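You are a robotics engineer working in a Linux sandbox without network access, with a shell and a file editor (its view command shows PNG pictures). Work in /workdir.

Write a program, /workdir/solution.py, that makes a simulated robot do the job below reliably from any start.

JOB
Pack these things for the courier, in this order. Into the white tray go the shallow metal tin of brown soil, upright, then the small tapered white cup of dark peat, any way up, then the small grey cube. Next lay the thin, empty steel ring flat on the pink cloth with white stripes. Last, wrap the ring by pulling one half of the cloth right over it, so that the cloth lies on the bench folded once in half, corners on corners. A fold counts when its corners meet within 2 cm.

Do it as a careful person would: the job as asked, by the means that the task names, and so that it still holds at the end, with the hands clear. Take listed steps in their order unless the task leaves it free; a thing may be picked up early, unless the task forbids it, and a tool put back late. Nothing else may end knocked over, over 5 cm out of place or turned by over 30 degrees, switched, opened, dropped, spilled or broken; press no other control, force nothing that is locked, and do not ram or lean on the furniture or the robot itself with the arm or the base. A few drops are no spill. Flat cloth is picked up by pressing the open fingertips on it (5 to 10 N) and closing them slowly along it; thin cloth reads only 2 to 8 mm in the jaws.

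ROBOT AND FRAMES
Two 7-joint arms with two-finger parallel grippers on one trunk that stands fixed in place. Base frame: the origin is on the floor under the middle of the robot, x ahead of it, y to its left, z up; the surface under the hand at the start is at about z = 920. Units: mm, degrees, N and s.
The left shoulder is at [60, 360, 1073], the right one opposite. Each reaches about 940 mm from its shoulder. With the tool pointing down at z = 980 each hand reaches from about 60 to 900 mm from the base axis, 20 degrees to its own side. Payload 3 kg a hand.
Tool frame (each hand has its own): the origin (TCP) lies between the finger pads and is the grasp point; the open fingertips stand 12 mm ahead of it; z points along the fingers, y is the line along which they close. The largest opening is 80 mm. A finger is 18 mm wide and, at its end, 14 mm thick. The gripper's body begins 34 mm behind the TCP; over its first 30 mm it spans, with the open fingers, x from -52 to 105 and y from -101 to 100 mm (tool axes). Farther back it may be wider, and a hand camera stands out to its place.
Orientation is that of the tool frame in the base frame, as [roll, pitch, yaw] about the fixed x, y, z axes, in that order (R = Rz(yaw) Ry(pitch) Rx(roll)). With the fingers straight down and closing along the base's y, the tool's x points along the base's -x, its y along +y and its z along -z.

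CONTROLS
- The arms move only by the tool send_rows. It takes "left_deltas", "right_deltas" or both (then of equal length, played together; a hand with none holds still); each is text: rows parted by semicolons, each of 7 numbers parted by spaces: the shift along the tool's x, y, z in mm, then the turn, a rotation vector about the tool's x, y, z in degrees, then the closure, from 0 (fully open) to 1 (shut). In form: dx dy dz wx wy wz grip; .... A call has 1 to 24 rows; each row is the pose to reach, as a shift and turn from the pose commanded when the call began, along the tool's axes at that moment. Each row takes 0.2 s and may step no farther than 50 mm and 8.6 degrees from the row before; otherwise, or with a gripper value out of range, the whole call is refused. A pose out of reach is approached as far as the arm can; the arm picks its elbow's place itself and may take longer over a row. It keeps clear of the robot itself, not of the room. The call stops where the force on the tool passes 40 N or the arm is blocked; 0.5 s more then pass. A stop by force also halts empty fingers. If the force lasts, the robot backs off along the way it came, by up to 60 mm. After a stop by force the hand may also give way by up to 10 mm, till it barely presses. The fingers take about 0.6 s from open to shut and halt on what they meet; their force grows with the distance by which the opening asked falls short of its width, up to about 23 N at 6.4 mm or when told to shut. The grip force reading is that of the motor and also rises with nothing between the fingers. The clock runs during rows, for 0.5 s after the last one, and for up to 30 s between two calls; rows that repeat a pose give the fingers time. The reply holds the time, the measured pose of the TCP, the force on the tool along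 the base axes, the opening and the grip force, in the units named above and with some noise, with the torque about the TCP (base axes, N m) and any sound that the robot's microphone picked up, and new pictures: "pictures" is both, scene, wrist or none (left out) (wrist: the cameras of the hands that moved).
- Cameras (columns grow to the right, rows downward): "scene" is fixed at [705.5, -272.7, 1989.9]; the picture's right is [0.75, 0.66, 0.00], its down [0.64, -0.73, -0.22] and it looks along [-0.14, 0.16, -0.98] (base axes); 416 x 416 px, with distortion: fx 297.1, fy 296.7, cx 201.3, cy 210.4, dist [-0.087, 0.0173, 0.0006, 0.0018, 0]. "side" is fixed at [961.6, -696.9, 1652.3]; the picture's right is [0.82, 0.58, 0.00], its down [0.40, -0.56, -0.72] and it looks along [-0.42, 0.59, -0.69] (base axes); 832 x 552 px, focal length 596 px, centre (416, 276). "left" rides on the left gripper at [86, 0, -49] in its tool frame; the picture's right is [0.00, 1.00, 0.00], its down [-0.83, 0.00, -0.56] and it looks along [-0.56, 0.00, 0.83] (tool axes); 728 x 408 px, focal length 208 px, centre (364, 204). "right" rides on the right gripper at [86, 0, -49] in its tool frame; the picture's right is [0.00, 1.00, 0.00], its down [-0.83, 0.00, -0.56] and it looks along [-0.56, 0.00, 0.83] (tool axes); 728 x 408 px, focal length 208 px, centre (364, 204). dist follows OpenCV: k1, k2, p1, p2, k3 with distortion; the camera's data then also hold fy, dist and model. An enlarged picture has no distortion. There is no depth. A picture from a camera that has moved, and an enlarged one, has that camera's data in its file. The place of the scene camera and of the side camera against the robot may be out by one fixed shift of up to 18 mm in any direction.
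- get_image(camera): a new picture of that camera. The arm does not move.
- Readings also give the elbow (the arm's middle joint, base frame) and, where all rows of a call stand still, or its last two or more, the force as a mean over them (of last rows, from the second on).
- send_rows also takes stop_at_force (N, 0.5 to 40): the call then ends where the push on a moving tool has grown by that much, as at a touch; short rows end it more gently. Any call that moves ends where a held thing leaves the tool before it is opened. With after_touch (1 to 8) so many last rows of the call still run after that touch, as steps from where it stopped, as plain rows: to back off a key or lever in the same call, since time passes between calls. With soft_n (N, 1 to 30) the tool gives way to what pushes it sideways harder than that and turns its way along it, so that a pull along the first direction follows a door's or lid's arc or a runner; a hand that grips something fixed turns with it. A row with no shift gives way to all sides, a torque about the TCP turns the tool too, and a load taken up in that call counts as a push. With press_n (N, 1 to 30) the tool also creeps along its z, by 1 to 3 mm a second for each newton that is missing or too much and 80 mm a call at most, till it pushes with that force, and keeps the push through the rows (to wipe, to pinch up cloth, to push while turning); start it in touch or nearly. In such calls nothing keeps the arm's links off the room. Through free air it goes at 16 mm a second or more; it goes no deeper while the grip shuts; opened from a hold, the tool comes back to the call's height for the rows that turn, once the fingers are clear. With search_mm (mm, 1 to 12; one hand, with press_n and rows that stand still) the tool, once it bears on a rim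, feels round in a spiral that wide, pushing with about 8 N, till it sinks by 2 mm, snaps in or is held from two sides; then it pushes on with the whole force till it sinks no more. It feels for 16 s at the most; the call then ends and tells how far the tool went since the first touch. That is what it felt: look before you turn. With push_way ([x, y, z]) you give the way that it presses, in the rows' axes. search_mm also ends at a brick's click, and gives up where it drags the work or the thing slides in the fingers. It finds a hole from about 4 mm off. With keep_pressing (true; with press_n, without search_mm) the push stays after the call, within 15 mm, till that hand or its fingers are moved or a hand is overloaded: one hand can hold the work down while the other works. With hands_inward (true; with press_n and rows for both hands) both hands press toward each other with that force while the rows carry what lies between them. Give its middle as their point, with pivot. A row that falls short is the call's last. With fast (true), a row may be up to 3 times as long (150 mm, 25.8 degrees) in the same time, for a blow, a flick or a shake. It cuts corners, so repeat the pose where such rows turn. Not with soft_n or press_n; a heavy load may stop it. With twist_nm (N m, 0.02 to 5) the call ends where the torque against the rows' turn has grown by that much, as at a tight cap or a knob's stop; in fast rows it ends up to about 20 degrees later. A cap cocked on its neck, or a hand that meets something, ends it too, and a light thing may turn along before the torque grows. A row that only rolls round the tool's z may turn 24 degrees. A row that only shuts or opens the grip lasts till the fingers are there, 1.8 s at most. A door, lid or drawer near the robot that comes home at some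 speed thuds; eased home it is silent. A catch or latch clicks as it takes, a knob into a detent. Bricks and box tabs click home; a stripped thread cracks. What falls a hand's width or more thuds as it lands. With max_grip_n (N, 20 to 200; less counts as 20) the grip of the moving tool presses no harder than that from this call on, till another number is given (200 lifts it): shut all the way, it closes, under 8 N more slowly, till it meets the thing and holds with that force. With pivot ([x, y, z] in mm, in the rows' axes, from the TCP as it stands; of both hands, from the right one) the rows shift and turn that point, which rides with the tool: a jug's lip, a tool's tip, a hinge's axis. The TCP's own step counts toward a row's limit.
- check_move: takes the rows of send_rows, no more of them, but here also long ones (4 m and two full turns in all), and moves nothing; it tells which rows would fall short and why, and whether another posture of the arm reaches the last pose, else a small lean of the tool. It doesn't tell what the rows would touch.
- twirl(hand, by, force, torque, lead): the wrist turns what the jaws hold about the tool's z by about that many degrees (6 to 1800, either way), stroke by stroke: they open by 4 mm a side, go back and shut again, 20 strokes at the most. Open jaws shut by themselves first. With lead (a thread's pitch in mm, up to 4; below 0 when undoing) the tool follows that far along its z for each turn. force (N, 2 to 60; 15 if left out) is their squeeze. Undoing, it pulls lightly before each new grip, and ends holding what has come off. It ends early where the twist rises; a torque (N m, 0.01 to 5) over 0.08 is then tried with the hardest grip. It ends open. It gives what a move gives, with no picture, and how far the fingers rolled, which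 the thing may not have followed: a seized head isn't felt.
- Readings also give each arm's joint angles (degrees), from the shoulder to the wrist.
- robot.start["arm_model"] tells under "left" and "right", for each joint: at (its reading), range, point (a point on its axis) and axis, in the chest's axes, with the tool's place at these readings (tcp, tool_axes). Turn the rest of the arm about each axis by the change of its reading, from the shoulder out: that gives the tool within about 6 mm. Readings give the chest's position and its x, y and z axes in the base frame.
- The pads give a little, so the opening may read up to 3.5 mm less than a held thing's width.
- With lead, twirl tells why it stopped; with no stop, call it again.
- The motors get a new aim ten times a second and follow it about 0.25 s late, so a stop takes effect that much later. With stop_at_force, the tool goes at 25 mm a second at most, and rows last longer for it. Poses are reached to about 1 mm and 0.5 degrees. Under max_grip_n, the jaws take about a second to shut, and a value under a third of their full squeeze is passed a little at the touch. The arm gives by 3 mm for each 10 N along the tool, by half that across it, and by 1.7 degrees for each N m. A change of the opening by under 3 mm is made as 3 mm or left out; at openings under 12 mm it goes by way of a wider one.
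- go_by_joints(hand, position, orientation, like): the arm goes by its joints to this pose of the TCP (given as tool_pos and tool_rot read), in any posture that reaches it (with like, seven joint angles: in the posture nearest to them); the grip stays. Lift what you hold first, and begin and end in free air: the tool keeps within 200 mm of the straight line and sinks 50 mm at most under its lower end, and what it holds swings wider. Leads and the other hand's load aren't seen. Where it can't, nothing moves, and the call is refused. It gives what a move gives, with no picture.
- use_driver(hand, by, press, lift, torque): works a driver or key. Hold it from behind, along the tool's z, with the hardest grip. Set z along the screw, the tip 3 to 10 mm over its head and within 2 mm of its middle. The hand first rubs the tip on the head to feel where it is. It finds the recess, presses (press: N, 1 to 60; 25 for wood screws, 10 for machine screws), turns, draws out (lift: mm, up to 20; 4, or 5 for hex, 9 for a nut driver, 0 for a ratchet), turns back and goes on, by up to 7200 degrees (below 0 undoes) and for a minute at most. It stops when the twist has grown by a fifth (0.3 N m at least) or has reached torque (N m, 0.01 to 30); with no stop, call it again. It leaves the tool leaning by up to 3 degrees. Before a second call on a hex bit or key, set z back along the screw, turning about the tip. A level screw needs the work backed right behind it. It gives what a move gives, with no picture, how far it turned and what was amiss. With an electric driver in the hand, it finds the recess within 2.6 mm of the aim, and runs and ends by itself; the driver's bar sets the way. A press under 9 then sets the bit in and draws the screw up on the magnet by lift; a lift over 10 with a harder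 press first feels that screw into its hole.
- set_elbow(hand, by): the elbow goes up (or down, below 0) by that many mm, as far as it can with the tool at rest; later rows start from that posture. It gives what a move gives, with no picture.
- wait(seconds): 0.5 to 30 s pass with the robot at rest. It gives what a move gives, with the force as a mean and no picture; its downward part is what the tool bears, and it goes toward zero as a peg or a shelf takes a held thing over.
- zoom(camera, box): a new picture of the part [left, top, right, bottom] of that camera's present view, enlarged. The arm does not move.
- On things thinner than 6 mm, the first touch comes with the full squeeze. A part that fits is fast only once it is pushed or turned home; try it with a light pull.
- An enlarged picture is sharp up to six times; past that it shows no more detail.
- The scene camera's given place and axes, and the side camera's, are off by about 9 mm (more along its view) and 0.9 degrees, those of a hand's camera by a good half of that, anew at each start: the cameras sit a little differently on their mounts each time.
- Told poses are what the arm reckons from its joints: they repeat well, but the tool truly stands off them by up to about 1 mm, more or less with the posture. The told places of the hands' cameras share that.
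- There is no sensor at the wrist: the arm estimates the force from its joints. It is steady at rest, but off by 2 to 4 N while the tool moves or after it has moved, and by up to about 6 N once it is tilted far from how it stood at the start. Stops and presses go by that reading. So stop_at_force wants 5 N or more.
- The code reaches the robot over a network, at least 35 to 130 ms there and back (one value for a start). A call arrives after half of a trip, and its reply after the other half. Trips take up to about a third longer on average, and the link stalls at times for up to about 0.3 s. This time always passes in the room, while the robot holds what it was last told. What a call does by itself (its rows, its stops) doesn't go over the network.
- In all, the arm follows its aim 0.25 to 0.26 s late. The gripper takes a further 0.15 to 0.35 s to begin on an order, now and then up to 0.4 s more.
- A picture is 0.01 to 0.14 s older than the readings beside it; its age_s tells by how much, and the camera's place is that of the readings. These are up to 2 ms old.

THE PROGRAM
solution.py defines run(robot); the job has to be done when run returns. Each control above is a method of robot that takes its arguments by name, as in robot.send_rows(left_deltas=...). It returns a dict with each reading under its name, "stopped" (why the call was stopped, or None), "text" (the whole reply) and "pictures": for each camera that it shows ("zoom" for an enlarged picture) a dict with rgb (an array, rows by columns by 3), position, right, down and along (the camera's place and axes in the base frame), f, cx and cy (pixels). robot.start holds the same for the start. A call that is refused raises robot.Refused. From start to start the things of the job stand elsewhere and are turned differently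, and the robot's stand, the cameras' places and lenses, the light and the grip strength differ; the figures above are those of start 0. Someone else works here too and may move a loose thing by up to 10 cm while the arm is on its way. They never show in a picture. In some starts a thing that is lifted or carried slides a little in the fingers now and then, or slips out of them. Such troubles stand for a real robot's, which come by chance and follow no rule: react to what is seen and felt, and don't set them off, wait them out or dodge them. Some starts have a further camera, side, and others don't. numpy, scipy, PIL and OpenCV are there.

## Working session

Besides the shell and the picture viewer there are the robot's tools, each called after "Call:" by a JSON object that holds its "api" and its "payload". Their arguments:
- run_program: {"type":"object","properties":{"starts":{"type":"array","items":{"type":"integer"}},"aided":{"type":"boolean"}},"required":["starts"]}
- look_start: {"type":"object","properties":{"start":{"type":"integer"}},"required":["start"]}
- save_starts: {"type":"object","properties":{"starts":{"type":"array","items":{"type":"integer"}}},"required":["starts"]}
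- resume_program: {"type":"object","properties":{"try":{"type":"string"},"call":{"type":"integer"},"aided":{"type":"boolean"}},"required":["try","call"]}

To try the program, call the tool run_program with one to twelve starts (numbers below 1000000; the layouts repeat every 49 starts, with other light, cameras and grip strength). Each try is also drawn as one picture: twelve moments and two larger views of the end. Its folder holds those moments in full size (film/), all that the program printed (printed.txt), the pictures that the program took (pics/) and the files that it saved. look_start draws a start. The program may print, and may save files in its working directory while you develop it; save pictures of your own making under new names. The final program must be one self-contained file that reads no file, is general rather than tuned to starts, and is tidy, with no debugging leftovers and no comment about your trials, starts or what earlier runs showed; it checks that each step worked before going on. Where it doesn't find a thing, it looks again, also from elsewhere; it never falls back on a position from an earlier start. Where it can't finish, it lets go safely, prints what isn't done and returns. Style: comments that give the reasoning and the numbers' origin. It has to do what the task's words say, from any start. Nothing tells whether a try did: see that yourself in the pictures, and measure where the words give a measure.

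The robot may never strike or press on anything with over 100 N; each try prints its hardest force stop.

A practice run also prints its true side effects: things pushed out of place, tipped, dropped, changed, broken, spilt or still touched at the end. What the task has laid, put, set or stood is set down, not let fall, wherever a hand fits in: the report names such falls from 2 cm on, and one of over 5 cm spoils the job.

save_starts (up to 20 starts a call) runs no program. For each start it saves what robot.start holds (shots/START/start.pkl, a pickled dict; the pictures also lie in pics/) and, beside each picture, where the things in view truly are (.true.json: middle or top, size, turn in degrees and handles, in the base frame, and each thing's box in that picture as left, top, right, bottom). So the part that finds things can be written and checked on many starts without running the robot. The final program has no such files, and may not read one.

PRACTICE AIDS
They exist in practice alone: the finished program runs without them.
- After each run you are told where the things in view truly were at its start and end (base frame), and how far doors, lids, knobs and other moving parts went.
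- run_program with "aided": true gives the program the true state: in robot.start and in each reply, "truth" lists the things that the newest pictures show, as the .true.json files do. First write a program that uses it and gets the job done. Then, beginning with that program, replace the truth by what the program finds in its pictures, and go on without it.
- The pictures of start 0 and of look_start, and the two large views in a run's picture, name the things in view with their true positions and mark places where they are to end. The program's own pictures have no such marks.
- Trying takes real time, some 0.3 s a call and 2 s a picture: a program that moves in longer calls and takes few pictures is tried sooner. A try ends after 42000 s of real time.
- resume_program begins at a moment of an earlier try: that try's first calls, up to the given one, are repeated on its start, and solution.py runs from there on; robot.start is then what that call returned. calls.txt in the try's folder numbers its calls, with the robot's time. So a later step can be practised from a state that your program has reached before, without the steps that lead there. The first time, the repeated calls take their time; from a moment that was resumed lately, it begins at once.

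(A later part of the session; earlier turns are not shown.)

Call:
{"api": "run_program", "payload": {"starts": [792,797,798,799,800,801,802,803,804,805,806,807], "aided": true}}

```text
start 792: the program ran to its end; ended at 140 s after 103 calls; force stops 0; side effects: none; picture: runs/041_start792/film.png
truly, at the start (base frame, mm): wet soil tin middle [427.0, 231.0, 934.0], turned 33.0 degrees; sample tray middle [604.0, 269.0, 935.0], turned 176.0 degrees; peat crucible middle [442.0, 126.0, 940.0], turned -147.0 degrees; test mortar cube middle [399.0, 320.0, 945.0], turned -71.0 degrees; specimen ring middle [762.0, 41.0, 930.0], turned -120.0 degrees; dish cloth middle [561.0, -71.0, 921.0], its own corners [[405.0, 87.0, 921.0], [403.0, -215.0, 921.0], [707.0, -224.0, 921.0], [709.0, 79.0, 921.0]], 100% lying open; island right side top [650.0, 0.0, 920.0], turned -90.0 degrees; rubber bung middle [740.0, 264.0, 934.0], turned -90.0 degrees
truly, at the end (base frame, mm): wet soil tin middle [588.0, 236.0, 938.0], turned -26.0 degrees; sample tray middle [604.0, 269.0, 935.0], turned 176.0 degrees; peat crucible middle [579.0, 302.0, 944.0], turned 168.0 degrees; test mortar cube middle [652.0, 278.0, 949.0], turned -86.0 degrees; specimen ring middle [524.0, -69.0, 931.0], turned -120.0 degrees; dish cloth middle [491.0, -70.0, 925.0], its own corners [[418.0, 87.0, 921.0], [416.0, -216.0, 921.0], [411.0, -212.0, 929.0], [421.0, 79.0, 925.0]], 50% lying open; island right side top [650.0, 0.0, 920.0], turned -90.0 degrees; rubber bung middle [740.0, 264.0, 934.0], turned -90.0 degrees; red clay sample bag middle [920.0, 230.0, 929.0]
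truly, parts that move: core cabinet left drawer slides from 0 (shut) to 360 (open) mm: 0 at the start, 0 to 0 on the way, 0 at the end; core cabinet right drawer slides from 0 (shut) to 360 (open) mm: 0 at the start, 0 to 0 on the way, 0 at the end
ok Done: finding the things.
 Done: the tin into the tray.
 Done: the cup into the tray.
 Done: the cube into the tray.
 Done: the ring onto the cloth.
 Done: the fold over the ring.
 Done: the last look at the tray.

start 797: the program ran to its end; ended at 148 s after 103 calls; force stops 0; side effects: none; picture: runs/041_start797/film.png
truly, at the start (base frame, mm): wet soil tin middle [325.0, 236.0, 934.0], turned 63.0 degrees; sample tray middle [546.0, 180.0, 935.0], turned -90.0 degrees; peat crucible middle [307.0, 128.0, 940.0], turned 90.0 degrees; test mortar cube middle [391.0, 126.0, 945.0], turned -41.0 degrees; specimen ring middle [810.0, -116.0, 930.0], turned -84.0 degrees; dish cloth middle [511.0, -121.0, 921.0], its own corners [[355.0, 37.0, 921.0], [353.0, -265.0, 921.0], [657.0, -274.0, 921.0], [659.0, 29.0, 921.0]], 100% lying open; island right side top [600.0, -50.0, 920.0], turned -90.0 degrees; rubber bung middle [706.0, 240.0, 934.0], turned -90.0 degrees; rubber stamp middle [930.0, -120.0, 959.0], turned 0.0 degrees; red clay sample bag middle [870.0, 180.0, 929.0]
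truly, at the end (base frame, mm): wet soil tin middle [511.0, 166.0, 938.0], turned 138.0 degrees; sample tray middle [546.0, 180.0, 935.0], turned -90.0 degrees; peat crucible middle [574.0, 154.0, 944.0], turned 105.0 degrees; test mortar cube middle [559.0, 228.0, 949.0], turned -86.0 degrees; specimen ring middle [537.0, -118.0, 931.0], turned -84.0 degrees; dish cloth middle [570.0, -122.0, 925.0], its own corners [[649.0, 22.0, 924.0], [639.0, -263.0, 924.0], [644.0, -272.0, 921.0], [645.0, 30.0, 921.0]], 53% lying open; island right side top [600.0, -50.0, 920.0], turned -90.0 degrees; rubber bung middle [706.0, 240.0, 934.0], turned -90.0 degrees; red clay sample bag middle [870.0, 180.0, 929.0]
truly, parts that move: core cabinet left drawer slides from 0 (shut) to 360 (open) mm: 0 at the start, 0 to 0 on the way, 0 at the end; core cabinet right drawer slides from 0 (shut) to 360 (open) mm: 0 at the start, 0 to 0 on the way, 0 at the end
ok Done: finding the things.
 Done: the tin into the tray.
 Done: the cup into the tray.
 Done: the cube into the tray.
 Done: the ring onto the cloth.
 Done: the fold over the ring.
 Done: the last look at the tray.

start 798: the program ran to its end; ended at 155 s after 103 calls; force stops 0; side effects: none; picture: runs/041_start798/film.png
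truly, at the start (base frame, mm): wet soil tin middle [454.0, 220.0, 934.0], turned -78.0 degrees; sample tray middle [615.0, 222.0, 935.0], turned 85.0 degrees; peat crucible middle [379.0, 135.0, 940.0], turned -58.0 degrees; test mortar cube middle [472.0, 340.0, 945.0], turned -90.0 degrees; specimen ring middle [820.0, -98.0, 930.0], turned 96.0 degrees; dish cloth middle [561.0, -71.0, 921.0], its own corners [[405.0, 87.0, 921.0], [403.0, -215.0, 921.0], [707.0, -224.0, 921.0], [709.0, 79.0, 921.0]], 100% lying open; island right side top [650.0, 0.0, 920.0], turned -90.0 degrees; rubber bung middle [775.0, 290.0, 934.0], turned -90.0 degrees; red clay sample bag middle [920.0, 230.0, 929.0]
truly, at the end (base frame, mm): wet soil tin middle [581.0, 211.0, 938.0], turned -123.0 degrees; sample tray middle [615.0, 222.0, 935.0], turned 85.0 degrees; peat crucible middle [644.0, 193.0, 944.0], turned -28.0 degrees; test mortar cube middle [631.0, 272.0, 949.0], turned -105.0 degrees; specimen ring middle [523.0, -69.0, 931.0], turned 99.0 degrees; dish cloth middle [491.0, -70.0, 925.0], its own corners [[419.0, 87.0, 921.0], [415.0, -216.0, 921.0], [409.0, -211.0, 928.0], [424.0, 81.0, 925.0]], 51% lying open; island right side top [650.0, 0.0, 920.0], turned -90.0 degrees; rubber bung middle [775.0, 290.0, 934.0], turned -90.0 degrees; red clay sample bag middle [920.0, 230.0, 929.0]
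truly, parts that move: core cabinet left drawer slides from 0 (shut) to 360 (open) mm: 0 at the start, 0 to 0 on the way, 0 at the end; core cabinet right drawer slides from 0 (shut) to 360 (open) mm: 0 at the start, 0 to 0 on the way, 0 at the end
ok Done: finding the things.
 Done: the tin into the tray.
 Done: the cup into the tray.
 Done: the cube into the tray.
 Done: the ring onto the cloth.
 Done: the fold over the ring.
 Done: the last look at the tray.

start 799: the program ran to its end; ended at 142 s after 104 calls; force stops 0; side effects: none; picture: runs/041_start799/film.png
truly, at the start (base frame, mm): wet soil tin middle [387.0, 73.0, 934.0], turned 179.0 degrees; sample tray middle [526.0, 215.0, 935.0], turned -167.0 degrees; peat crucible middle [267.0, 135.0, 940.0], turned 37.0 degrees; test mortar cube middle [277.0, 252.0, 945.0], turned -63.0 degrees; specimen ring middle [724.0, -166.0, 930.0], turned -118.0 degrees; dish cloth middle [461.0, -121.0, 921.0], its own corners [[305.0, 37.0, 921.0], [303.0, -265.0, 921.0], [607.0, -274.0, 921.0], [609.0, 29.0, 921.0]], 100% lying open; island right side top [550.0, -50.0, 920.0], turned -90.0 degrees; rubber stamp middle [880.0, -120.0, 959.0], turned 0.0 degrees; rubber bung middle [676.0, 240.0, 934.0], turned -90.0 degrees; red clay sample bag middle [820.0, 180.0, 929.0]
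truly, at the end (base frame, mm): wet soil tin middle [522.0, 182.0, 938.0], turned 118.0 degrees; sample tray middle [526.0, 215.0, 935.0], turned -167.0 degrees; peat crucible middle [493.0, 241.0, 944.0], turned 22.0 degrees; test mortar cube middle [574.0, 239.0, 949.0], turned -168.0 degrees; specimen ring middle [492.0, -117.0, 931.0], turned -118.0 degrees; dish cloth middle [523.0, -121.0, 925.0], its own corners [[604.0, 26.0, 924.0], [594.0, -263.0, 924.0], [595.0, -272.0, 921.0], [596.0, 31.0, 921.0]], 52% lying open; island right side top [550.0, -50.0, 920.0], turned -90.0 degrees; rubber bung middle [676.0, 240.0, 934.0], turned -90.0 degrees; red clay sample bag middle [820.0, 180.0, 929.0]
truly, parts that move: core cabinet left drawer slides from 0 (shut) to 360 (open) mm: 0 at the start, 0 to 0 on the way, 0 at the end; core cabinet right drawer slides from 0 (shut) to 360 (open) mm: 0 at the start, 0 to 0 on the way, 0 at the end
ok Done: finding the things.
 Done: the tin into the tray.
 Done: the cup into the tray.
 Done: the cube into the tray.
 Done: the ring onto the cloth.
 Done: the fold over the ring.
 Done: the last look at the tray.

start 800: the program ran to its end; ended at 154 s after 109 calls; force stops 0; side effects: none; picture: runs/041_start800/film.png
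truly, at the start (base frame, mm): wet soil tin middle [704.0, 205.0, 934.0], turned 40.0 degrees; sample tray middle [715.0, 12.0, 935.0], turned -47.0 degrees; peat crucible middle [579.0, 120.0, 940.0], turned 12.0 degrees; test mortar cube middle [705.0, 374.0, 945.0], turned -64.0 degrees; specimen ring middle [677.0, -226.0, 930.0], turned -21.0 degrees; dish cloth middle [452.0, -129.0, 921.0], its own corners [[455.0, 94.0, 921.0], [239.0, -119.0, 921.0], [448.0, -339.0, 921.0], [664.0, -127.0, 921.0]], 100% lying open; island right side top [566.0, -141.0, 920.0], turned -135.0 degrees; rubber stamp middle [750.0, -424.0, 959.0], turned -45.0 degrees; red clay sample bag middle [920.0, -170.0, 929.0]; rubber bung middle [872.0, -37.0, 934.0], turned -135.0 degrees; index card middle [820.0, -551.0, 921.0], turned -45.0 degrees
truly, at the end (base frame, mm): wet soil tin middle [687.0, -9.0, 938.0], turned 40.0 degrees; sample tray middle [715.0, 12.0, 935.0], turned -47.0 degrees; peat crucible middle [721.0, 52.0, 944.0], turned 87.0 degrees; test mortar cube middle [767.0, -9.0, 949.0], turned -33.0 degrees; specimen ring middle [432.0, -99.0, 931.0], turned -20.0 degrees; dish cloth middle [405.0, -78.0, 925.0], its own corners [[465.0, 85.0, 921.0], [248.0, -126.0, 921.0], [250.0, -122.0, 932.0], [466.0, 77.0, 924.0]], 50% lying open; island right side top [566.0, -141.0, 920.0], turned -135.0 degrees; rubber bung middle [872.0, -37.0, 934.0], turned -135.0 degrees
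truly, parts that move: core cabinet left drawer slides from 0 (shut) to 360 (open) mm: 0 at the start, 0 to 0 on the way, 0 at the end; core cabinet right drawer slides from 0 (shut) to 360 (open) mm: 0 at the start, 0 to 0 on the way, 0 at the end
ok Done: finding the things.
 Done: the tin into the tray.
 Done: the cup into the tray.
 Done: the cube into the tray.
 Done: the ring onto the cloth.
 Done: the fold over the ring.
 Done: the last look at the tray.

start 801: the program ran to its end; ended at 155 s after 108 calls; force stops 0; side effects: none; picture: runs/041_start801/film.png
truly, at the start (base frame, mm): wet soil tin middle [333.0, 207.0, 934.0], turned 46.0 degrees; sample tray middle [570.0, 180.0, 935.0], turned -90.0 degrees; peat crucible middle [420.0, 98.0, 940.0], turned -136.0 degrees; test mortar cube middle [320.0, 101.0, 945.0], turned -54.0 degrees; specimen ring middle [816.0, -229.0, 930.0], turned 143.0 degrees; dish cloth middle [511.0, -121.0, 921.0], its own corners [[355.0, 37.0, 921.0], [353.0, -265.0, 921.0], [657.0, -274.0, 921.0], [659.0, 29.0, 921.0]], 100% lying open; island right side top [600.0, -50.0, 920.0], turned -90.0 degrees; rubber stamp middle [930.0, -120.0, 959.0], turned 0.0 degrees; rubber bung middle [730.0, 240.0, 934.0], turned -90.0 degrees
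truly, at the end (base frame, mm): wet soil tin middle [535.0, 168.0, 938.0], turned -15.0 degrees; sample tray middle [570.0, 180.0, 935.0], turned -90.0 degrees; peat crucible middle [602.0, 154.0, 944.0], turned -122.0 degrees; test mortar cube middle [583.0, 228.0, 949.0], turned -99.0 degrees; specimen ring middle [541.0, -118.0, 931.0], turned 143.0 degrees; dish cloth middle [573.0, -122.0, 925.0], its own corners [[654.0, 23.0, 923.0], [641.0, -265.0, 924.0], [645.0, -273.0, 921.0], [647.0, 30.0, 921.0]], 52% lying open; island right side top [600.0, -50.0, 920.0], turned -90.0 degrees; rubber bung middle [730.0, 240.0, 934.0], turned -90.0 degrees; red clay sample bag middle [870.0, 180.0, 929.0]
truly, parts that move: core cabinet left drawer slides from 0 (shut) to 360 (open) mm: 0 at the start, 0 to 0 on the way, 0 at the end; core cabinet right drawer slides from 0 (shut) to 360 (open) mm: 0 at the start, 0 to 0 on the way, 0 at the end
ok Done: finding the things.
 Done: the tin into the tray.
 Done: the cup into the tray.
 Done: the cube into the tray.
 Done: the ring onto the cloth.
 Done: the fold over the ring.
 Done: the last look at the tray.

start 802: the program ran to its end; ended at 145 s after 108 calls; force stops 0; side effects: none; picture: runs/041_start802/film.png
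truly, at the start (base frame, mm): wet soil tin middle [388.0, 261.0, 934.0], turned -53.0 degrees; sample tray middle [622.0, 230.0, 935.0], turned -90.0 degrees; peat crucible middle [468.0, 139.0, 940.0], turned -48.0 degrees; test mortar cube middle [373.0, 395.0, 945.0], turned -107.0 degrees; specimen ring middle [810.0, -176.0, 930.0], turned -23.0 degrees; dish cloth middle [561.0, -71.0, 921.0], its own corners [[405.0, 87.0, 921.0], [403.0, -215.0, 921.0], [707.0, -224.0, 921.0], [709.0, 79.0, 921.0]], 100% lying open; island right side top [650.0, 0.0, 920.0], turned -90.0 degrees; rubber bung middle [782.0, 290.0, 934.0], turned -90.0 degrees
truly, at the end (base frame, mm): wet soil tin middle [588.0, 218.0, 938.0], turned -23.0 degrees; sample tray middle [622.0, 230.0, 935.0], turned -90.0 degrees; peat crucible middle [654.0, 205.0, 944.0], turned -34.0 degrees; test mortar cube middle [633.0, 281.0, 949.0], turned -99.0 degrees; specimen ring middle [525.0, -67.0, 931.0], turned -22.0 degrees; dish cloth middle [491.0, -70.0, 925.0], its own corners [[418.0, 87.0, 921.0], [416.0, -216.0, 921.0], [413.0, -212.0, 929.0], [423.0, 81.0, 925.0]], 50% lying open; island right side top [650.0, 0.0, 920.0], turned -90.0 degrees; rubber bung middle [782.0, 290.0, 934.0], turned -90.0 degrees; red clay sample bag middle [920.0, 230.0, 929.0]
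truly, parts that move: core cabinet left drawer slides from 0 (shut) to 360 (open) mm: 0 at the start, 0 to 0 on the way, 0 at the end; core cabinet right drawer slides from 0 (shut) to 360 (open) mm: 0 at the start, 0 to 0 on the way, 0 at the end
ok Done: finding the things.
 Done: the tin into the tray.
 Done: the cup into the tray.
 Done: the cube into the tray.
 Done: the ring onto the cloth.
 Done: the fold over the ring.
 Done: the last look at the tray.

start 803: the program ran to its end; ended at 156 s after 103 calls; force stops 0; side effects: none; picture: runs/041_start803/film.png
truly, at the start (base frame, mm): wet soil tin middle [387.0, 118.0, 934.0], turned 15.0 degrees; sample tray middle [636.0, 105.0, 935.0], turned -168.0 degrees; peat crucible middle [471.0, 96.0, 940.0], turned 59.0 degrees; test mortar cube middle [488.0, 240.0, 945.0], turned -90.0 degrees; specimen ring middle [850.0, -138.0, 930.0], turned 71.0 degrees; dish cloth middle [561.0, -171.0, 921.0], its own corners [[405.0, -13.0, 921.0], [403.0, -315.0, 921.0], [707.0, -324.0, 921.0], [709.0, -21.0, 921.0]], 100% lying open; island right side top [650.0, -100.0, 920.0], turned -90.0 degrees; rubber bung middle [790.0, 190.0, 934.0], turned -90.0 degrees; red clay sample bag middle [920.0, 130.0, 929.0]
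truly, at the end (base frame, mm): wet soil tin middle [631.0, 70.0, 938.0], turned -45.0 degrees; sample tray middle [636.0, 105.0, 935.0], turned -168.0 degrees; peat crucible middle [603.0, 133.0, 944.0], turned 28.0 degrees; test mortar cube middle [681.0, 127.0, 949.0], turned -165.0 degrees; specimen ring middle [525.0, -167.0, 931.0], turned 71.0 degrees; dish cloth middle [491.0, -170.0, 925.0], its own corners [[418.0, -12.0, 921.0], [415.0, -316.0, 921.0], [414.0, -311.0, 932.0], [424.0, -18.0, 924.0]], 50% lying open; island right side top [650.0, -100.0, 920.0], turned -90.0 degrees; rubber bung middle [790.0, 190.0, 934.0], turned -90.0 degrees; red clay sample bag middle [920.0, 130.0, 929.0]
truly, parts that move: core cabinet left drawer slides from 0 (shut) to 360 (open) mm: 0 at the start, 0 to 0 on the way, 0 at the end; core cabinet right drawer slides from 0 (shut) to 360 (open) mm: 0 at the start, 0 to 0 on the way, 0 at the end
ok Done: finding the things.
 Done: the tin into the tray.
 Done: the cup into the tray.
 Done: the cube into the tray.
 Done: the ring onto the cloth.
 Done: the fold over the ring.
 Done: the last look at the tray.

start 804: the program ran to its end; ended at 174 s after 125 calls; force stops 0; side effects: none; picture: runs/041_start804/film.png
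truly, at the start (base frame, mm): wet soil tin middle [488.0, 199.0, 934.0], turned -92.0 degrees; sample tray middle [631.0, 180.0, 935.0], turned -90.0 degrees; peat crucible middle [399.0, 93.0, 940.0], turned 32.0 degrees; test mortar cube middle [390.0, 209.0, 945.0], turned -73.0 degrees; specimen ring middle [872.0, -90.0, 930.0], turned -153.0 degrees; dish cloth middle [561.0, -121.0, 921.0], its own corners [[405.0, 37.0, 921.0], [403.0, -265.0, 921.0], [707.0, -274.0, 921.0], [709.0, 29.0, 921.0]], 100% lying open; island right side top [650.0, -50.0, 920.0], turned -90.0 degrees; rubber bung middle [791.0, 240.0, 934.0], turned -90.0 degrees
truly, at the end (base frame, mm): wet soil tin middle [597.0, 168.0, 938.0], turned -15.0 degrees; sample tray middle [631.0, 180.0, 935.0], turned -90.0 degrees; peat crucible middle [663.0, 155.0, 944.0], turned 62.0 degrees; test mortar cube middle [643.0, 229.0, 949.0], turned -178.0 degrees; specimen ring middle [525.0, -117.0, 931.0], turned -151.0 degrees; dish cloth middle [491.0, -121.0, 925.0], its own corners [[417.0, 36.0, 921.0], [416.0, -267.0, 921.0], [414.0, -263.0, 927.0], [423.0, 29.0, 924.0]], 51% lying open; island right side top [650.0, -50.0, 920.0], turned -90.0 degrees; rubber bung middle [791.0, 240.0, 934.0], turned -90.0 degrees; red clay sample bag middle [920.0, 180.0, 929.0]
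truly, parts that move: core cabinet left drawer slides from 0 (shut) to 360 (open) mm: 0 at the start, 0 to 0 on the way, 0 at the end; core cabinet right drawer slides from 0 (shut) to 360 (open) mm: 0 at the start, 0 to 0 on the way, 0 at the end
ok Done: finding the things.
 Done: the tin into the tray.
 Done: the cup into the tray.
 Done: the cube into the tray.
 Trying again: a move was cut short (stopped in row 6 (right hand): the held thing left the tool; the commanded pose is now the measured one).
 Done: the ring onto the cloth.
 Done: the fold over the ring.
 Done: the last look at the tray.

start 805: the program ran to its end; ended at 169 s after 113 calls; force stops 0; side effects: none; picture: runs/041_start805/film.png
truly, at the start (base frame, mm): wet soil tin middle [377.0, 262.0, 934.0], turned -156.0 degrees; sample tray middle [539.0, 69.0, 935.0], turned 75.0 degrees; peat crucible middle [370.0, 46.0, 940.0], turned 150.0 degrees; test mortar cube middle [367.0, 371.0, 945.0], turned -29.0 degrees; specimen ring middle [844.0, -150.0, 930.0], turned -63.0 degrees; dish cloth middle [561.0, -221.0, 921.0], its own corners [[405.0, -63.0, 921.0], [403.0, -365.0, 921.0], [707.0, -374.0, 921.0], [709.0, -71.0, 921.0]], 100% lying open; island right side top [650.0, -150.0, 920.0], turned -90.0 degrees; rubber bung middle [766.0, 140.0, 934.0], turned -90.0 degrees
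truly, at the end (base frame, mm): wet soil tin middle [569.0, 56.0, 938.0], turned -82.0 degrees; sample tray middle [539.0, 69.0, 935.0], turned 75.0 degrees; peat crucible middle [499.0, 51.0, 944.0], turned -165.0 degrees; test mortar cube middle [530.0, 120.0, 949.0], turned -104.0 degrees; specimen ring middle [525.0, -219.0, 931.0], turned -63.0 degrees; dish cloth middle [491.0, -220.0, 925.0], its own corners [[416.0, -64.0, 921.0], [416.0, -367.0, 921.0], [413.0, -361.0, 929.0], [426.0, -68.0, 928.0]], 51% lying open; island right side top [650.0, -150.0, 920.0], turned -90.0 degrees; rubber bung middle [766.0, 140.0, 934.0], turned -90.0 degrees; red clay sample bag middle [920.0, 80.0, 929.0]
truly, parts that move: core cabinet left drawer slides from 0 (shut) to 360 (open) mm: 0 at the start, 0 to 0 on the way, 0 at the end; core cabinet right drawer slides from 0 (shut) to 360 (open) mm: 0 at the start, 0 to 0 on the way, 0 at the end
ok Done: finding the things.
 Done: the tin into the tray.
 Done: the cup into the tray.
 Done: the cube into the tray.
 Done: the ring onto the cloth.
 Done: the fold over the ring.
 Done: the last look at the tray.

start 806: the program ran to its end; ended at 140 s after 103 calls; force stops 0; side effects: none; picture: runs/041_start806/film.png
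truly, at the start (base frame, mm): wet soil tin middle [387.0, 197.0, 934.0], turned -127.0 degrees; sample tray middle [591.0, 180.0, 935.0], turned -90.0 degrees; peat crucible middle [410.0, 94.0, 940.0], turned -58.0 degrees; test mortar cube middle [448.0, 290.0, 945.0], turned -90.0 degrees; specimen ring middle [785.0, -259.0, 930.0], turned -121.0 degrees; dish cloth middle [561.0, -121.0, 921.0], its own corners [[405.0, 37.0, 921.0], [403.0, -265.0, 921.0], [707.0, -274.0, 921.0], [709.0, 29.0, 921.0]], 100% lying open; island right side top [650.0, -50.0, 920.0], turned -90.0 degrees; rubber bung middle [751.0, 240.0, 934.0], turned -90.0 degrees
truly, at the end (base frame, mm): wet soil tin middle [559.0, 169.0, 938.0], turned -52.0 degrees; sample tray middle [591.0, 180.0, 935.0], turned -90.0 degrees; peat crucible middle [624.0, 154.0, 944.0], turned -28.0 degrees; test mortar cube middle [605.0, 229.0, 949.0], turned -90.0 degrees; specimen ring middle [525.0, -117.0, 931.0], turned -120.0 degrees; dish cloth middle [492.0, -121.0, 925.0], its own corners [[418.0, 37.0, 921.0], [417.0, -266.0, 921.0], [414.0, -264.0, 930.0], [422.0, 30.0, 924.0]], 51% lying open; island right side top [650.0, -50.0, 920.0], turned -90.0 degrees; rubber bung middle [751.0, 240.0, 934.0], turned -90.0 degrees; red clay sample bag middle [920.0, 180.0, 929.0]
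truly, parts that move: core cabinet left drawer slides from 0 (shut) to 360 (open) mm: 0 at the start, 0 to 0 on the way, 0 at the end; core cabinet right drawer slides from 0 (shut) to 360 (open) mm: 0 at the start, 0 to 0 on the way, 0 at the end
ok Done: finding the things.
 Done: the tin into the tray.
 Done: the cup into the tray.
 Done: the cube into the tray.
 Done: the ring onto the cloth.
 Done: the fold over the ring.
 Done: the last look at the tray.

start 807: the program ran to its end; ended at 147 s after 103 calls; force stops 0; side effects: none; picture: runs/041_start807/film.png
truly, at the start (base frame, mm): wet soil tin middle [418.0, 194.0, 934.0], turned -175.0 degrees; sample tray middle [612.0, 180.0, 935.0], turned -90.0 degrees; peat crucible middle [413.0, 81.0, 940.0], turned -48.0 degrees; test mortar cube middle [385.0, 302.0, 945.0], turned -71.0 degrees; specimen ring middle [875.0, -11.0, 930.0], turned -142.0 degrees; dish cloth middle [561.0, -121.0, 921.0], its own corners [[405.0, 37.0, 921.0], [403.0, -265.0, 921.0], [707.0, -274.0, 921.0], [709.0, 29.0, 921.0]], 100% lying open; island right side top [650.0, -50.0, 920.0], turned -90.0 degrees; rubber bung middle [772.0, 240.0, 934.0], turned -90.0 degrees
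truly, at the end (base frame, mm): wet soil tin middle [578.0, 168.0, 938.0], turned -145.0 degrees; sample tray middle [612.0, 180.0, 935.0], turned -90.0 degrees; peat crucible middle [644.0, 154.0, 944.0], turned -17.0 degrees; test mortar cube middle [623.0, 228.0, 949.0], turned -176.0 degrees; specimen ring middle [524.0, -118.0, 931.0], turned -149.0 degrees; dish cloth middle [491.0, -120.0, 925.0], its own corners [[419.0, 37.0, 921.0], [416.0, -266.0, 921.0], [412.0, -261.0, 929.0], [424.0, 31.0, 924.0]], 50% lying open; island right side top [650.0, -50.0, 920.0], turned -90.0 degrees; rubber bung middle [772.0, 240.0, 934.0], turned -90.0 degrees; red clay sample bag middle [920.0, 180.0, 929.0]
truly, parts that move: core cabinet left drawer slides from 0 (shut) to 360 (open) mm: 0 at the start, 0 to 0 on the way, 0 at the end; core cabinet right drawer slides from 0 (shut) to 360 (open) mm: 0 at the start, 0 to 0 on the way, 0 at the end
ok Done: finding the things.
 Done: the tin into the tray.
 Done: the cup into the tray.
 Done: the cube into the tray.
 Done: the ring onto the cloth.
 Done: the fold over the ring.
 Done: the last look at the tray.
```

```bash
cd /workdir/dev; python rep.py 041 2>&1 | cut -c1-200 | tail -60; cat d_plan.py
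```

```text
    insets {'left': (16.11627238611321), 'right': (16.99189166273733)}
      over -1.41 outline [ 0.1 -4.2]
      over 5.20 outline [-5.8  5.3]
    checks failed 0
    TRUE MISS [(([-5.,  6., -4.]), (8.8)), (([ 6., -5., -7.]), (10.5))]
== 799 (layout 15) done 7 calls 102 ['wall 1269.96 cpu 32.46']
    insets {'left': (17.277418096320527), 'right': (18.75456544253544)}
      over 4.56 outline [ 6.9 -7.2]
      over -4.97 outline [-0.1  0.2]
    checks failed 0
    TRUE MISS [(([ 8., -5.,  3.]), (9.9)), (([-1.,  9.,  3.]), (9.5))]
== 800 (layout 16) done 7 calls 107 ['wall 1379.76 cpu 33.68']
    insets {'left': (16.456172501780937), 'right': (15.985632977419632)}
      over -3.25 outline [0.2 0.8]
      over -1.39 outline [-2.2  1.9]
    checks failed 0
    TRUE MISS [(([-1.,  8., -3.]), (8.6)), (([ -2.,  -4., -11.]), (11.9))]
== 801 (layout 17) done 7 calls 106 ['wall 1394.40 cpu 36.33']
    insets {'left': (17.37199004973136), 'right': (17.8223826461503)}
      over 2.14 outline [ 4.6 -7. ]
      over -3.41 outline [ 0.9 -0.8]
    checks failed 0
    TRUE MISS [(([ 7., -7.,  2.]), (10.1)), (([-4.,  8.,  3.]), (9.4))]
== 802 (layout 18) done 7 calls 106 ['wall 1324.36 cpu 31.84']
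    insets {'left': (16.999902654546275), 'right': (16.140480413255887)}
      over 5.54 outline [ 1.1 -6.2]
      over 1.37 outline [-1.   3.3]
    checks failed 0
    TRUE MISS [(([-5.,  6., -4.]), (8.8)), (([ 3., -4., -8.]), (9.4))]
== 803 (layout 19) done 7 calls 101 ['wall 1550.32 cpu 40.24']
    insets {'left': (17.991640799069728), 'right': (16.94224036279513)}
      over -4.97 outline [-0.9 -4.2]
      over 0.03 outline [-3.6  2. ]
    checks failed 0
    TRUE MISS [(([-6.,  6., -3.]), (9.0)), (([  1.,  -5., -11.]), (12.1))]
== 804 (layout 20) done 7 calls 123 ['wall 1586.92 cpu 36.15']
    Trying again: a move was cut short (stopped in row 6 (right hand): the held thing left the tool; the commanded pose is now the measured one).
    insets {'left': (16.090399306206354), 'right': (16.079192027865076)}
      over -5.66 outline [-1.9 -4.2]
      over -0.92 outline [-2.3  2.6]
    checks failed 0
    TRUE MISS [(([-6.,  7., -3.]), (9.7)), (([ 2., -4., -6.]), (7.5))]
== 805 (layout 21) done 7 calls 111 ['wall 1511.60 cpu 42.50']
    insets {'left': (15.985914365218104), 'right': (16.98678911320005)}
      over -9.35 outline [ 0.1 -1.2]
      over 0.43 outline [-0.9  3.8]
    checks failed 0
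    TRUE MISS [(([-10.,   4.,  -7.]), (12.8)), (([ 3., -6., -8.]), (10.4))]
== 806 (layout 22) done 7 calls 101 ['wall 1318.32 cpu 33.48']
    insets {'left': (15.989169924071216), 'right': (16.98107079681798)}
      over -3.02 outline [-0.9 -5.3]
      over -2.59 outline [-3.8  4.2]
    checks failed 0
    TRUE MISS [(([-4.,  7., -3.]), (8.6)), (([ 3., -2., -9.]), (9.7))]
== 807 (layout 23) done 7 calls 101 ['wall 1393.27 cpu 31.50']
    insets {'left': (16.054823824965563), 'right': (17.036904632432115)}
      over -5.45 outline [ 0.1 -3.2]
      over -0.04 outline [-0.7  1.1]
    checks failed 0
    TRUE MISS [(([-5.,  6., -3.]), (8.4)), (([ 4., -5., -8.]), (10.2))]
# ---------------------------------------------------------------- planning

HOPELESS = 80  # a cost that means a collision of some millimetres, or a pose out of reach
GRAZE = 25  # the cost of a gap of 1 mm; any nearer, a finger may catch the wall that a fallen thing lies at
HOVER = 45  # from this far over a thing the hand's camera sees all of its top
CARRY = 45  # a load's foot goes this far over the bench: 15 mm over the tray's rim
TILTS = (0, 10, 20, 30, 40, -10, -15, -20, -30)  # leaning clears the rail and lengthens the reach


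def crowding(points, obstacles, margin=5.0):
    """A cost for each set of points: 30 for a touch, and a third of that for each margin more."""
    return sum(30 * np.exp(-obstacle.gap(points).min(-1) / margin) for obstacle in obstacles)


def arm_crowding(hand, poses, obstacles, margin=5.0, load=None):
    """The crowding of the hand and the forearm at each pose, the bench's share included."""
    points = hand_points(poses[:, 5].max())
    body = carried(np.vstack(BODY), poses)
    bench = 30 * np.exp((BENCH - body[..., 2].min(-1)) / margin)
    points = carried(points if load is None else np.vstack([points, load]), poses)
    standing = [obstacle for obstacle in obstacles if not isinstance(obstacle, Column)]
    return bench + crowding(points, obstacles, margin) + crowding(forearm(hand, poses), standing, margin)


def grip_crowding(hand, grips, kind, obstacles):
    """At a grip the room that the fingers sweep counts too, or they might close over the tray's thin wall."""
    swept = np.vstack(fingers(2 * kind.half[1]) + fingers(2 * kind.half[1] + 14))
    return arm_crowding(hand, grips, obstacles, load=swept)


def cheapest(poses, costs, rest):
    """The best pose, with its cost. The dear rest of the cost is reckoned only where it can matter."""
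    order, best = np.argsort(costs), (np.inf, None)
    for start in range(0, len(order), 100):
        batch = order[start:start + 100]
        if costs[batch[0]] > min(best[0], HOPELESS):
            break
        totals = costs[batch] + rest(poses[batch])
        if totals.min() < min(best[0], HOPELESS):
            best = totals.min(), poses[batch[totals.argmin()]]
    return best


def best_grip(hand, thing, tilt, obstacles):
    """The best pose with this tilt for taking hold of a thing, with its cost."""
    kind = thing.kind
    # Beside the rail a thing may be taken off its middle, and one with sides also a little askew:
    # the jaws then turn it square.
    if kind.period:
        side, skew, offset = grid(range(0, 360, 90), range(-20, 21, 5), range(-20, 21, 5)).T
        yaw, slant = thing.yaw + side + skew, np.radians(abs(skew))
        # A lying cup is rather taken across its axis. Its ends slant, so it is 12 mm longer in the jaws.
        endwise = kind.lying * (side % 180 > 0)
        width = 2 * (kind.half[1] / np.cos(slant) + (abs(offset) + 9) * np.tan(slant)) + 12 * endwise
        costs = 0.25 * abs(skew) + 0.05 * offset ** 2 + 12 * endwise  # held off its middle, it may swing out
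        costs += HOPELESS * ((width > 70) | kind.lying & (abs(offset) > 5))
    else:
        yaw, offset = grid(range(0, 360, 10), (-6, 0, 6)).T
        width, costs = np.full(len(yaw), 2 * kind.half[1]), abs(offset)
    lean = np.radians(abs(tilt))
    height = max(kind.grip, 12 * np.cos(lean) + 9.5 * np.sin(lean) + 4)  # the tips stay 4 mm up
    poses = np.c_[thing.xy + offset[:, None] * heading(yaw), np.tile([thing.foot + height, 0, tilt], (len(yaw), 1)),
                  np.minimum(width + 16, 80)]
    poses[:, 3] = yaw
    poses = unwound(hand, poses)
    # With the camera's side down, the camera sees the thing at a poor angle.
    costs = costs + strain(hand, poses) + max(0.06 * tilt, -0.2 * tilt) + 0.004 * abs(twist(hand, poses))

    def rest(batch):
        tight = grip_crowding(hand, batch, kind, obstacles)
        tight += HOPELESS * kind.lying * (tight > GRAZE)
        return tight + crowding(carried(np.vstack(BODY), batch), [thing], 2.5)

    return cheapest(poses, costs, rest)


def holding(thing, grip, pose):
    """The thing as it stands when the hand that took it at the grip is at this pose."""
    turn = pose[3] - grip[3]
    return replace(thing, xy=pose[:2] + spin(turn) @ (thing.xy - grip[:2]), yaw=thing.yaw + turn,
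                   foot=thing.foot + pose[2] - grip[2])


def load_points(thing, grip):
    return (thing.points() - grip[:3]) @ axes(grip)


def best_set_down(hand, thing, grip, places, obstacles, reserved):
    """The best pose, with its cost, for setting a held thing down on one of the places.

    The tilt stays that of the grip, so the thing stays upright. The reserved things aren't
    there yet: the fingers may use their room, the thing may not.
    """
    number, turn = grid(range(len(places)), range(0, 360, 15)).T
    offset = norm(thing.xy - grip[:2]) * heading(bearing(thing.xy - grip[:2]) + turn)
    poses = np.tile(opened(grip, 2 * thing.kind.half[1] + 10), (len(turn), 1))
    poses[:, :2] = places[number.astype(int), :2] - offset
    poses[:, 2] += places[0, 2] - thing.foot
    poses[:, 3] += turn
    poses = unwound(hand, poses)
    load = load_points(thing, grip)
    tips = np.vstack(fingers(poses[0, 5]))[::2]
    costs = (strain(hand, poses) + 0.006 * abs(poses[:, 3] - grip[3])
             + crowding(carried(load, poses), [*obstacles, *reserved], 4)
             + 0.5 * crowding(carried(tips, poses), obstacles, 4))
    return cheapest(poses, costs, lambda batch: arm_crowding(hand, batch, obstacles, 4))


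def best_transfer(thing, places, obstacles, reserved, barred):
    """The hand, the grip and the pose for setting down that serve best together."""
    grips = [(*best_grip(hand, thing, tilt, obstacles), hand) for hand in HANDS for tilt in TILTS
             if (hand, tilt) not in barred]
    best = (np.inf, None)
    for cost, grip, hand in sorted(grips, key=lambda option: option[0]):
        cost += 0.02 * max(0, -SIDE[hand] * thing.xy[1])  # each hand rather keeps to its side
        if cost < best[0] - 1:
            more, end = best_set_down(hand, thing, grip, places, obstacles, reserved)
            best = min(best, (cost + more, hand, grip, end), key=lambda option: option[0])
    if best[1] is None:
        raise Trouble(f"no hand has the room and the reach for the {thing.kind.name}")
    return best[1:]


def best_peek(tin, obstacles):
    """The hand and the pose over a fallen tin from which the camera sees one of its ends."""
    def cost(option):
        hand, pose = option
        return strain(hand, pose) + arm_crowding(hand, pose[None], obstacles)[0]

    return min(((hand, unwound(hand, np.r_[tin.xy, tin.foot + tin.kind.height + HOVER, tin.yaw + side, 0, 80]))
                for hand in HANDS for side in (0, 180)), key=cost)


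def best_righting(tin, place, obstacles):
    """The hand, the shape between its jaws, the grip and the pose for standing a fallen tin up at a place.

    The jaws take it across and swing it about their own line, as far as the hand clears the bench.
    Past 25 degrees it tips onto its base anyway; the farther it is swung, the softer it settles.
    From upside down it takes two goes, and the first has to pass 65 degrees to lay it on its side.
    Where it has rolled against something, the first go only carries it into the open, by its ends.
    """
    swings = [(180, -15, 50), (180, 0, 50), (0, 40, -25), (0, 20, -25)]  # the camera's side, and two tilts
    if tin.kind is UPTURNED_TIN:
        swings = [(side, *tilts) for side in range(0, 360, 20) for tilts in ((-25, 50), (50, -25))]
    elif tin.kind is LYING_TIN:
        swings += [(side, tilt, tilt) for side in (90, 270) for tilt in (-15, 0, 20)]
    options = []
    # A higher grip clears the tray's rim, but holds less surely.
    for hand, (side, tilt, swung), higher in itertools.product(HANDS, swings, (0, 5, 10)):
        held = ENDWISE_TIN if swung == tilt else tin.kind
        grip = np.r_[tin.xy, tin.foot + held.grip + higher, tin.yaw + side, tilt, 2 * held.half[1] + 14]
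        z = CLOTH_TOP + higher + (held.grip if held is ENDWISE_TIN else 25)
        poses = unwound(hand, [grip, *(np.r_[place, z, yaw, swung, 80] for yaw in range(0, 360, 15))])
        tight = grip_crowding(hand, poses[:1], held, obstacles)[0]
        if tight < GRAZE:
            costs = strain(hand, poses) + 0.006 * abs(poses[:, 3] - poses[0, 3]) - 0.1 * abs(swung - tilt)
            ends = costs[1:] + arm_crowding(hand, poses[1:], obstacles)
            cost = costs[0] + tight + ends.min() + 2 * higher + 10 * (held is ENDWISE_TIN)
            options.append((cost, hand, held, poses[0], poses[1 + ends.argmin()]))
    cost, *best = min(options, key=lambda option: option[0], default=[np.inf])
    log("righting", cost, best[:1], [b.half for b in best[1:2]], best[2:])
    if cost > HOPELESS:
        raise Trouble("the tin has fallen where no hand can stand it up")
    return best


def route(hand, start, goal, obstacles, least=0, load=None, ground=None):
    """A path from pose to pose, as low and short as leaves room: up, across by one bend, and down.

    It rises by least or more. A load rather stays over the ground, a hull known to be bench.
    """
    way = goal - start
    aside = heading(bearing(way) + 90)
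    rises = [rise for rise in (0, 15, 35, 60, 100, 150) if rise >= least]
    options = []
    for rise, along, swerve, turn in grid(rises, (0.2, 0.5, 0.8), range(-150, 151, 50), (0, 0.5, 1)):
        z = min(start[2], goal[2]) + rise
        bend = np.r_[start[:2] + along * way[:2] + swerve * aside, max(z, start[2] + along * way[2]),
                     start[3:5] + turn * way[3:5], goal[5]]
        path = [at_height(start, max(start[2], z)), bend, at_height(goal, max(goal[2], z)), goal]
        legs = np.diff([start, *path], axis=0)
        cost = 0.15 * np.maximum(norm(legs[:, :3]) / STEADY[0], norm(legs[:, 3:5]) / STEADY[1]).sum() + 0.02 * rise
        if load is not None:  # what slips falls far from a height, and farther past the bench's edge
            cost += 0.3 * rise + max(0, (ground.equations @ np.r_[bend[:2], 1]).max())
        options.append((cost, path))
    ends = np.array([start, goal])  # what is tight there can't be helped
    tight, strained = arm_crowding(hand, ends, obstacles, 7, load).max(), strain(hand, ends).max()
    best = (np.inf, None)
    for cost, path in sorted(options, key=lambda option: option[0]):
        if cost > best[0] - 1:
            break
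        poses = steps(path[:3], (20, 12, 80))
        crowd = arm_crowding(hand, poses, obstacles, 7, load)
        cost += max(crowd.max() - tight, 0) + 0.1 * crowd.sum() + 3 * max(strain(hand, poses).max() - strained, 0)
        best = min(best, (cost, path), key=lambda option: option[0])
    return best[1]


def best_hook(ring, obstacles):
    """The hand and the two poses for hooking a fingertip into a far ring and drawing it nearer."""
    options = []
    for hand in HANDS:
        way = ring.xy - SHOULDER[hand][:2]
        # By the arm's model, a tilt of 50 gives the longest reach that keeps the hand off the bench:
        # 930 mm. The tips' lower edge, 15 mm under the TCP, then dips 8 mm in behind the near wall.
        reach = min(norm(way) - 18, 928)
        poses = unwound(hand, [np.r_[SHOULDER[hand][:2] + (reach - drawn) * unit(way), BENCH + RING.height + 7,
                                     bearing(way) + 180, 50, 0] for drawn in (0, 30, 60)])
        # The forearm lies low then, and must not pass over the tray's load.
        cost = arm_crowding(hand, poses, obstacles).max() + 2 * (norm(way) - 18 - reach)
        options.append((cost, hand, poses[0], poses[-1]))
    cost, *best = min(options, key=lambda option: option[0])
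    if cost > HOPELESS / 2:
        raise Trouble("the ring lies out of reach")
    return best


# Seats in the tray's frame. They leave each thing about 10 mm all round, and its fingers too.
SEATS = {TIN: (0, -36), CUP: (-45, 28), CUBE: (45, 28)}


def seats(tray, away, packed):
    """The things at their seats, mirrored to suit what is packed and keep the tall cube from a place."""
    def mirrored(signs):
        return {kind: Thing(kind, tray.xy + spin(tray.yaw) @ (seat * signs), tray.yaw, TRAY_FLOOR)
                for kind, seat in SEATS.items()}

    def cost(things):
        return 5 * sum(norm(things[thing.kind].xy - thing.xy) for thing in packed) - norm(things[CUBE].xy - away)

    return min(map(mirrored, grid((-1, 1), (-1, 1))), key=cost)


def tray_places(tray, kind):
    """Places on the tray's floor where the thing fits."""
    room = np.subtract(TRAY.half, TRAY_WALL + kind.half[0] + 5)
    places = tray.xy + grid(*(np.linspace(-half, half, int(half / 4) + 1) for half in room)) @ spin(tray.yaw).T
    return np.c_[places, np.full(len(places), TRAY_FLOOR)]


class Fold:
    """One way of folding: for each hand, the corner that it takes and the one that this goes onto."""
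    # The jaws close across the edge. The outer fingertip has to stand 0 to 7 mm on the cloth: with
    # less the cloth pleats, with more the tab that the pinch turns over won't open again.
    OPENING, EDGE_INSET = 28, 17
    SIDE_INSET = 30  # nearer to the side, the corner curls over
    # The fingertips, 12 mm below the TCP, pinch on the cloth, and let go high enough for the tab to
    # drop out. The cloth that hangs from them then lays the pinched spot 18 mm ahead of the TCP.
    PINCH_Z, RELEASE_Z, LEAD = CLOTH_TOP + 12, CLOTH_TOP + 25, 18
    # The jaws then open to 40 mm and go on by this much, so that the rear finger strokes the tab flat.
    STROKE, STROKE_OPENING = 47, 40
    ARC = 105  # the free half is 135 mm long; a lower arc leaves it slack, so the other half lies still

    def __init__(self, source, target):
        self.source, self.target = dict(zip(HANDS, source)), dict(zip(HANDS, target))
        self.middle = np.mean([source, target], (0, 1))
        self.inset = dict.fromkeys(HANDS, self.EDGE_INSET)  # of the pinch, from the corner
        # Cloth is never quite square, and doesn't shear: a half can only be mirrored in a crease.
        # The corners miss least if that is halfway between square to the sides and along the edges.
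        along = unit(np.sum(target - source, 0))
        edge = unit(source[0] + target[0] - source[1] - target[1])
        self.way = unit(2 * along - (along @ edge) * edge)
        self.left = unit(edge - (edge @ self.way) * self.way)

    def mirrored(self, place):
        return place - 2 * ((place - self.middle) @ self.way) * self.way

    def pose(self, hand, corner, along, z, tilt, opening):
        """A pose by a corner, with the jaws closing along the fold's way and the camera outward."""
        outward = SIDE[hand] * self.left
        xy = corner + along * self.way - self.SIDE_INSET * outward
        return unwound(hand, np.r_[xy, z, bearing(-outward), tilt, opening])

    def ends(self, hand, obstacles):
        """The cost, and the poses of the pinch and the release at the tilts that suit them best."""
        def best(corner, along, z, dislike, stroke):
            poses, strokes = (
                np.array([self.pose(hand, corner, *place, tilt, opening) for tilt in range(-20, 21, 5)])
                for *place, opening in ((along, z, self.OPENING), (along + stroke, self.PINCH_Z, self.STROKE_OPENING)))
            costs = dislike * abs(poses[:, 4]) + np.max(
                [strain(hand, part) + arm_crowding(hand, part, obstacles) for part in (poses, strokes)], 0)
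            return costs.min(), poses[costs.argmin()]

        source, inset = self.source[hand], self.inset[hand]
        cost, pinch = best(source, inset, self.PINCH_Z, 0.4, 0)
        more, release = best(self.mirrored(source), -inset - self.LEAD, self.RELEASE_Z, 0.2, self.STROKE)
        return cost + more, pinch, release

    def arc(self, pinch, release, first, last):
        """Poses along the arc from one angle to another, with the jaws shut."""
        angles = np.radians(np.linspace(first, last, int(abs(last - first) / 10) + 1))[:, None]
        poses = pinch + (release - pinch) * (1 - np.cos(angles)) / 2
        poses[:, 2] += self.ARC * np.sin(angles[:, 0])
        poses[:, 5] = 0
        return poses

    def ring_place(self):
        """On the half that stays, with its side 10 mm from the crease.

        There the cloth rises for the bend anyway. Nearer to the edge, the ring pulls the corners in.
        """
        return self.middle + (RING.half[0] + 10) * self.way


def folds(corners):
    """The ways of folding for which the hands stand side by side, each on its own side."""
    for i in range(4):
        a, b, c, d = np.roll(corners, i, 0)
        source, target = np.array([[a, b], [d, c]] if a[1] > b[1] else [[b, a], [c, d]])
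        if abs(bearing(source[0] - source[1]) - 90) < 60:
            yield Fold(source, target)
```

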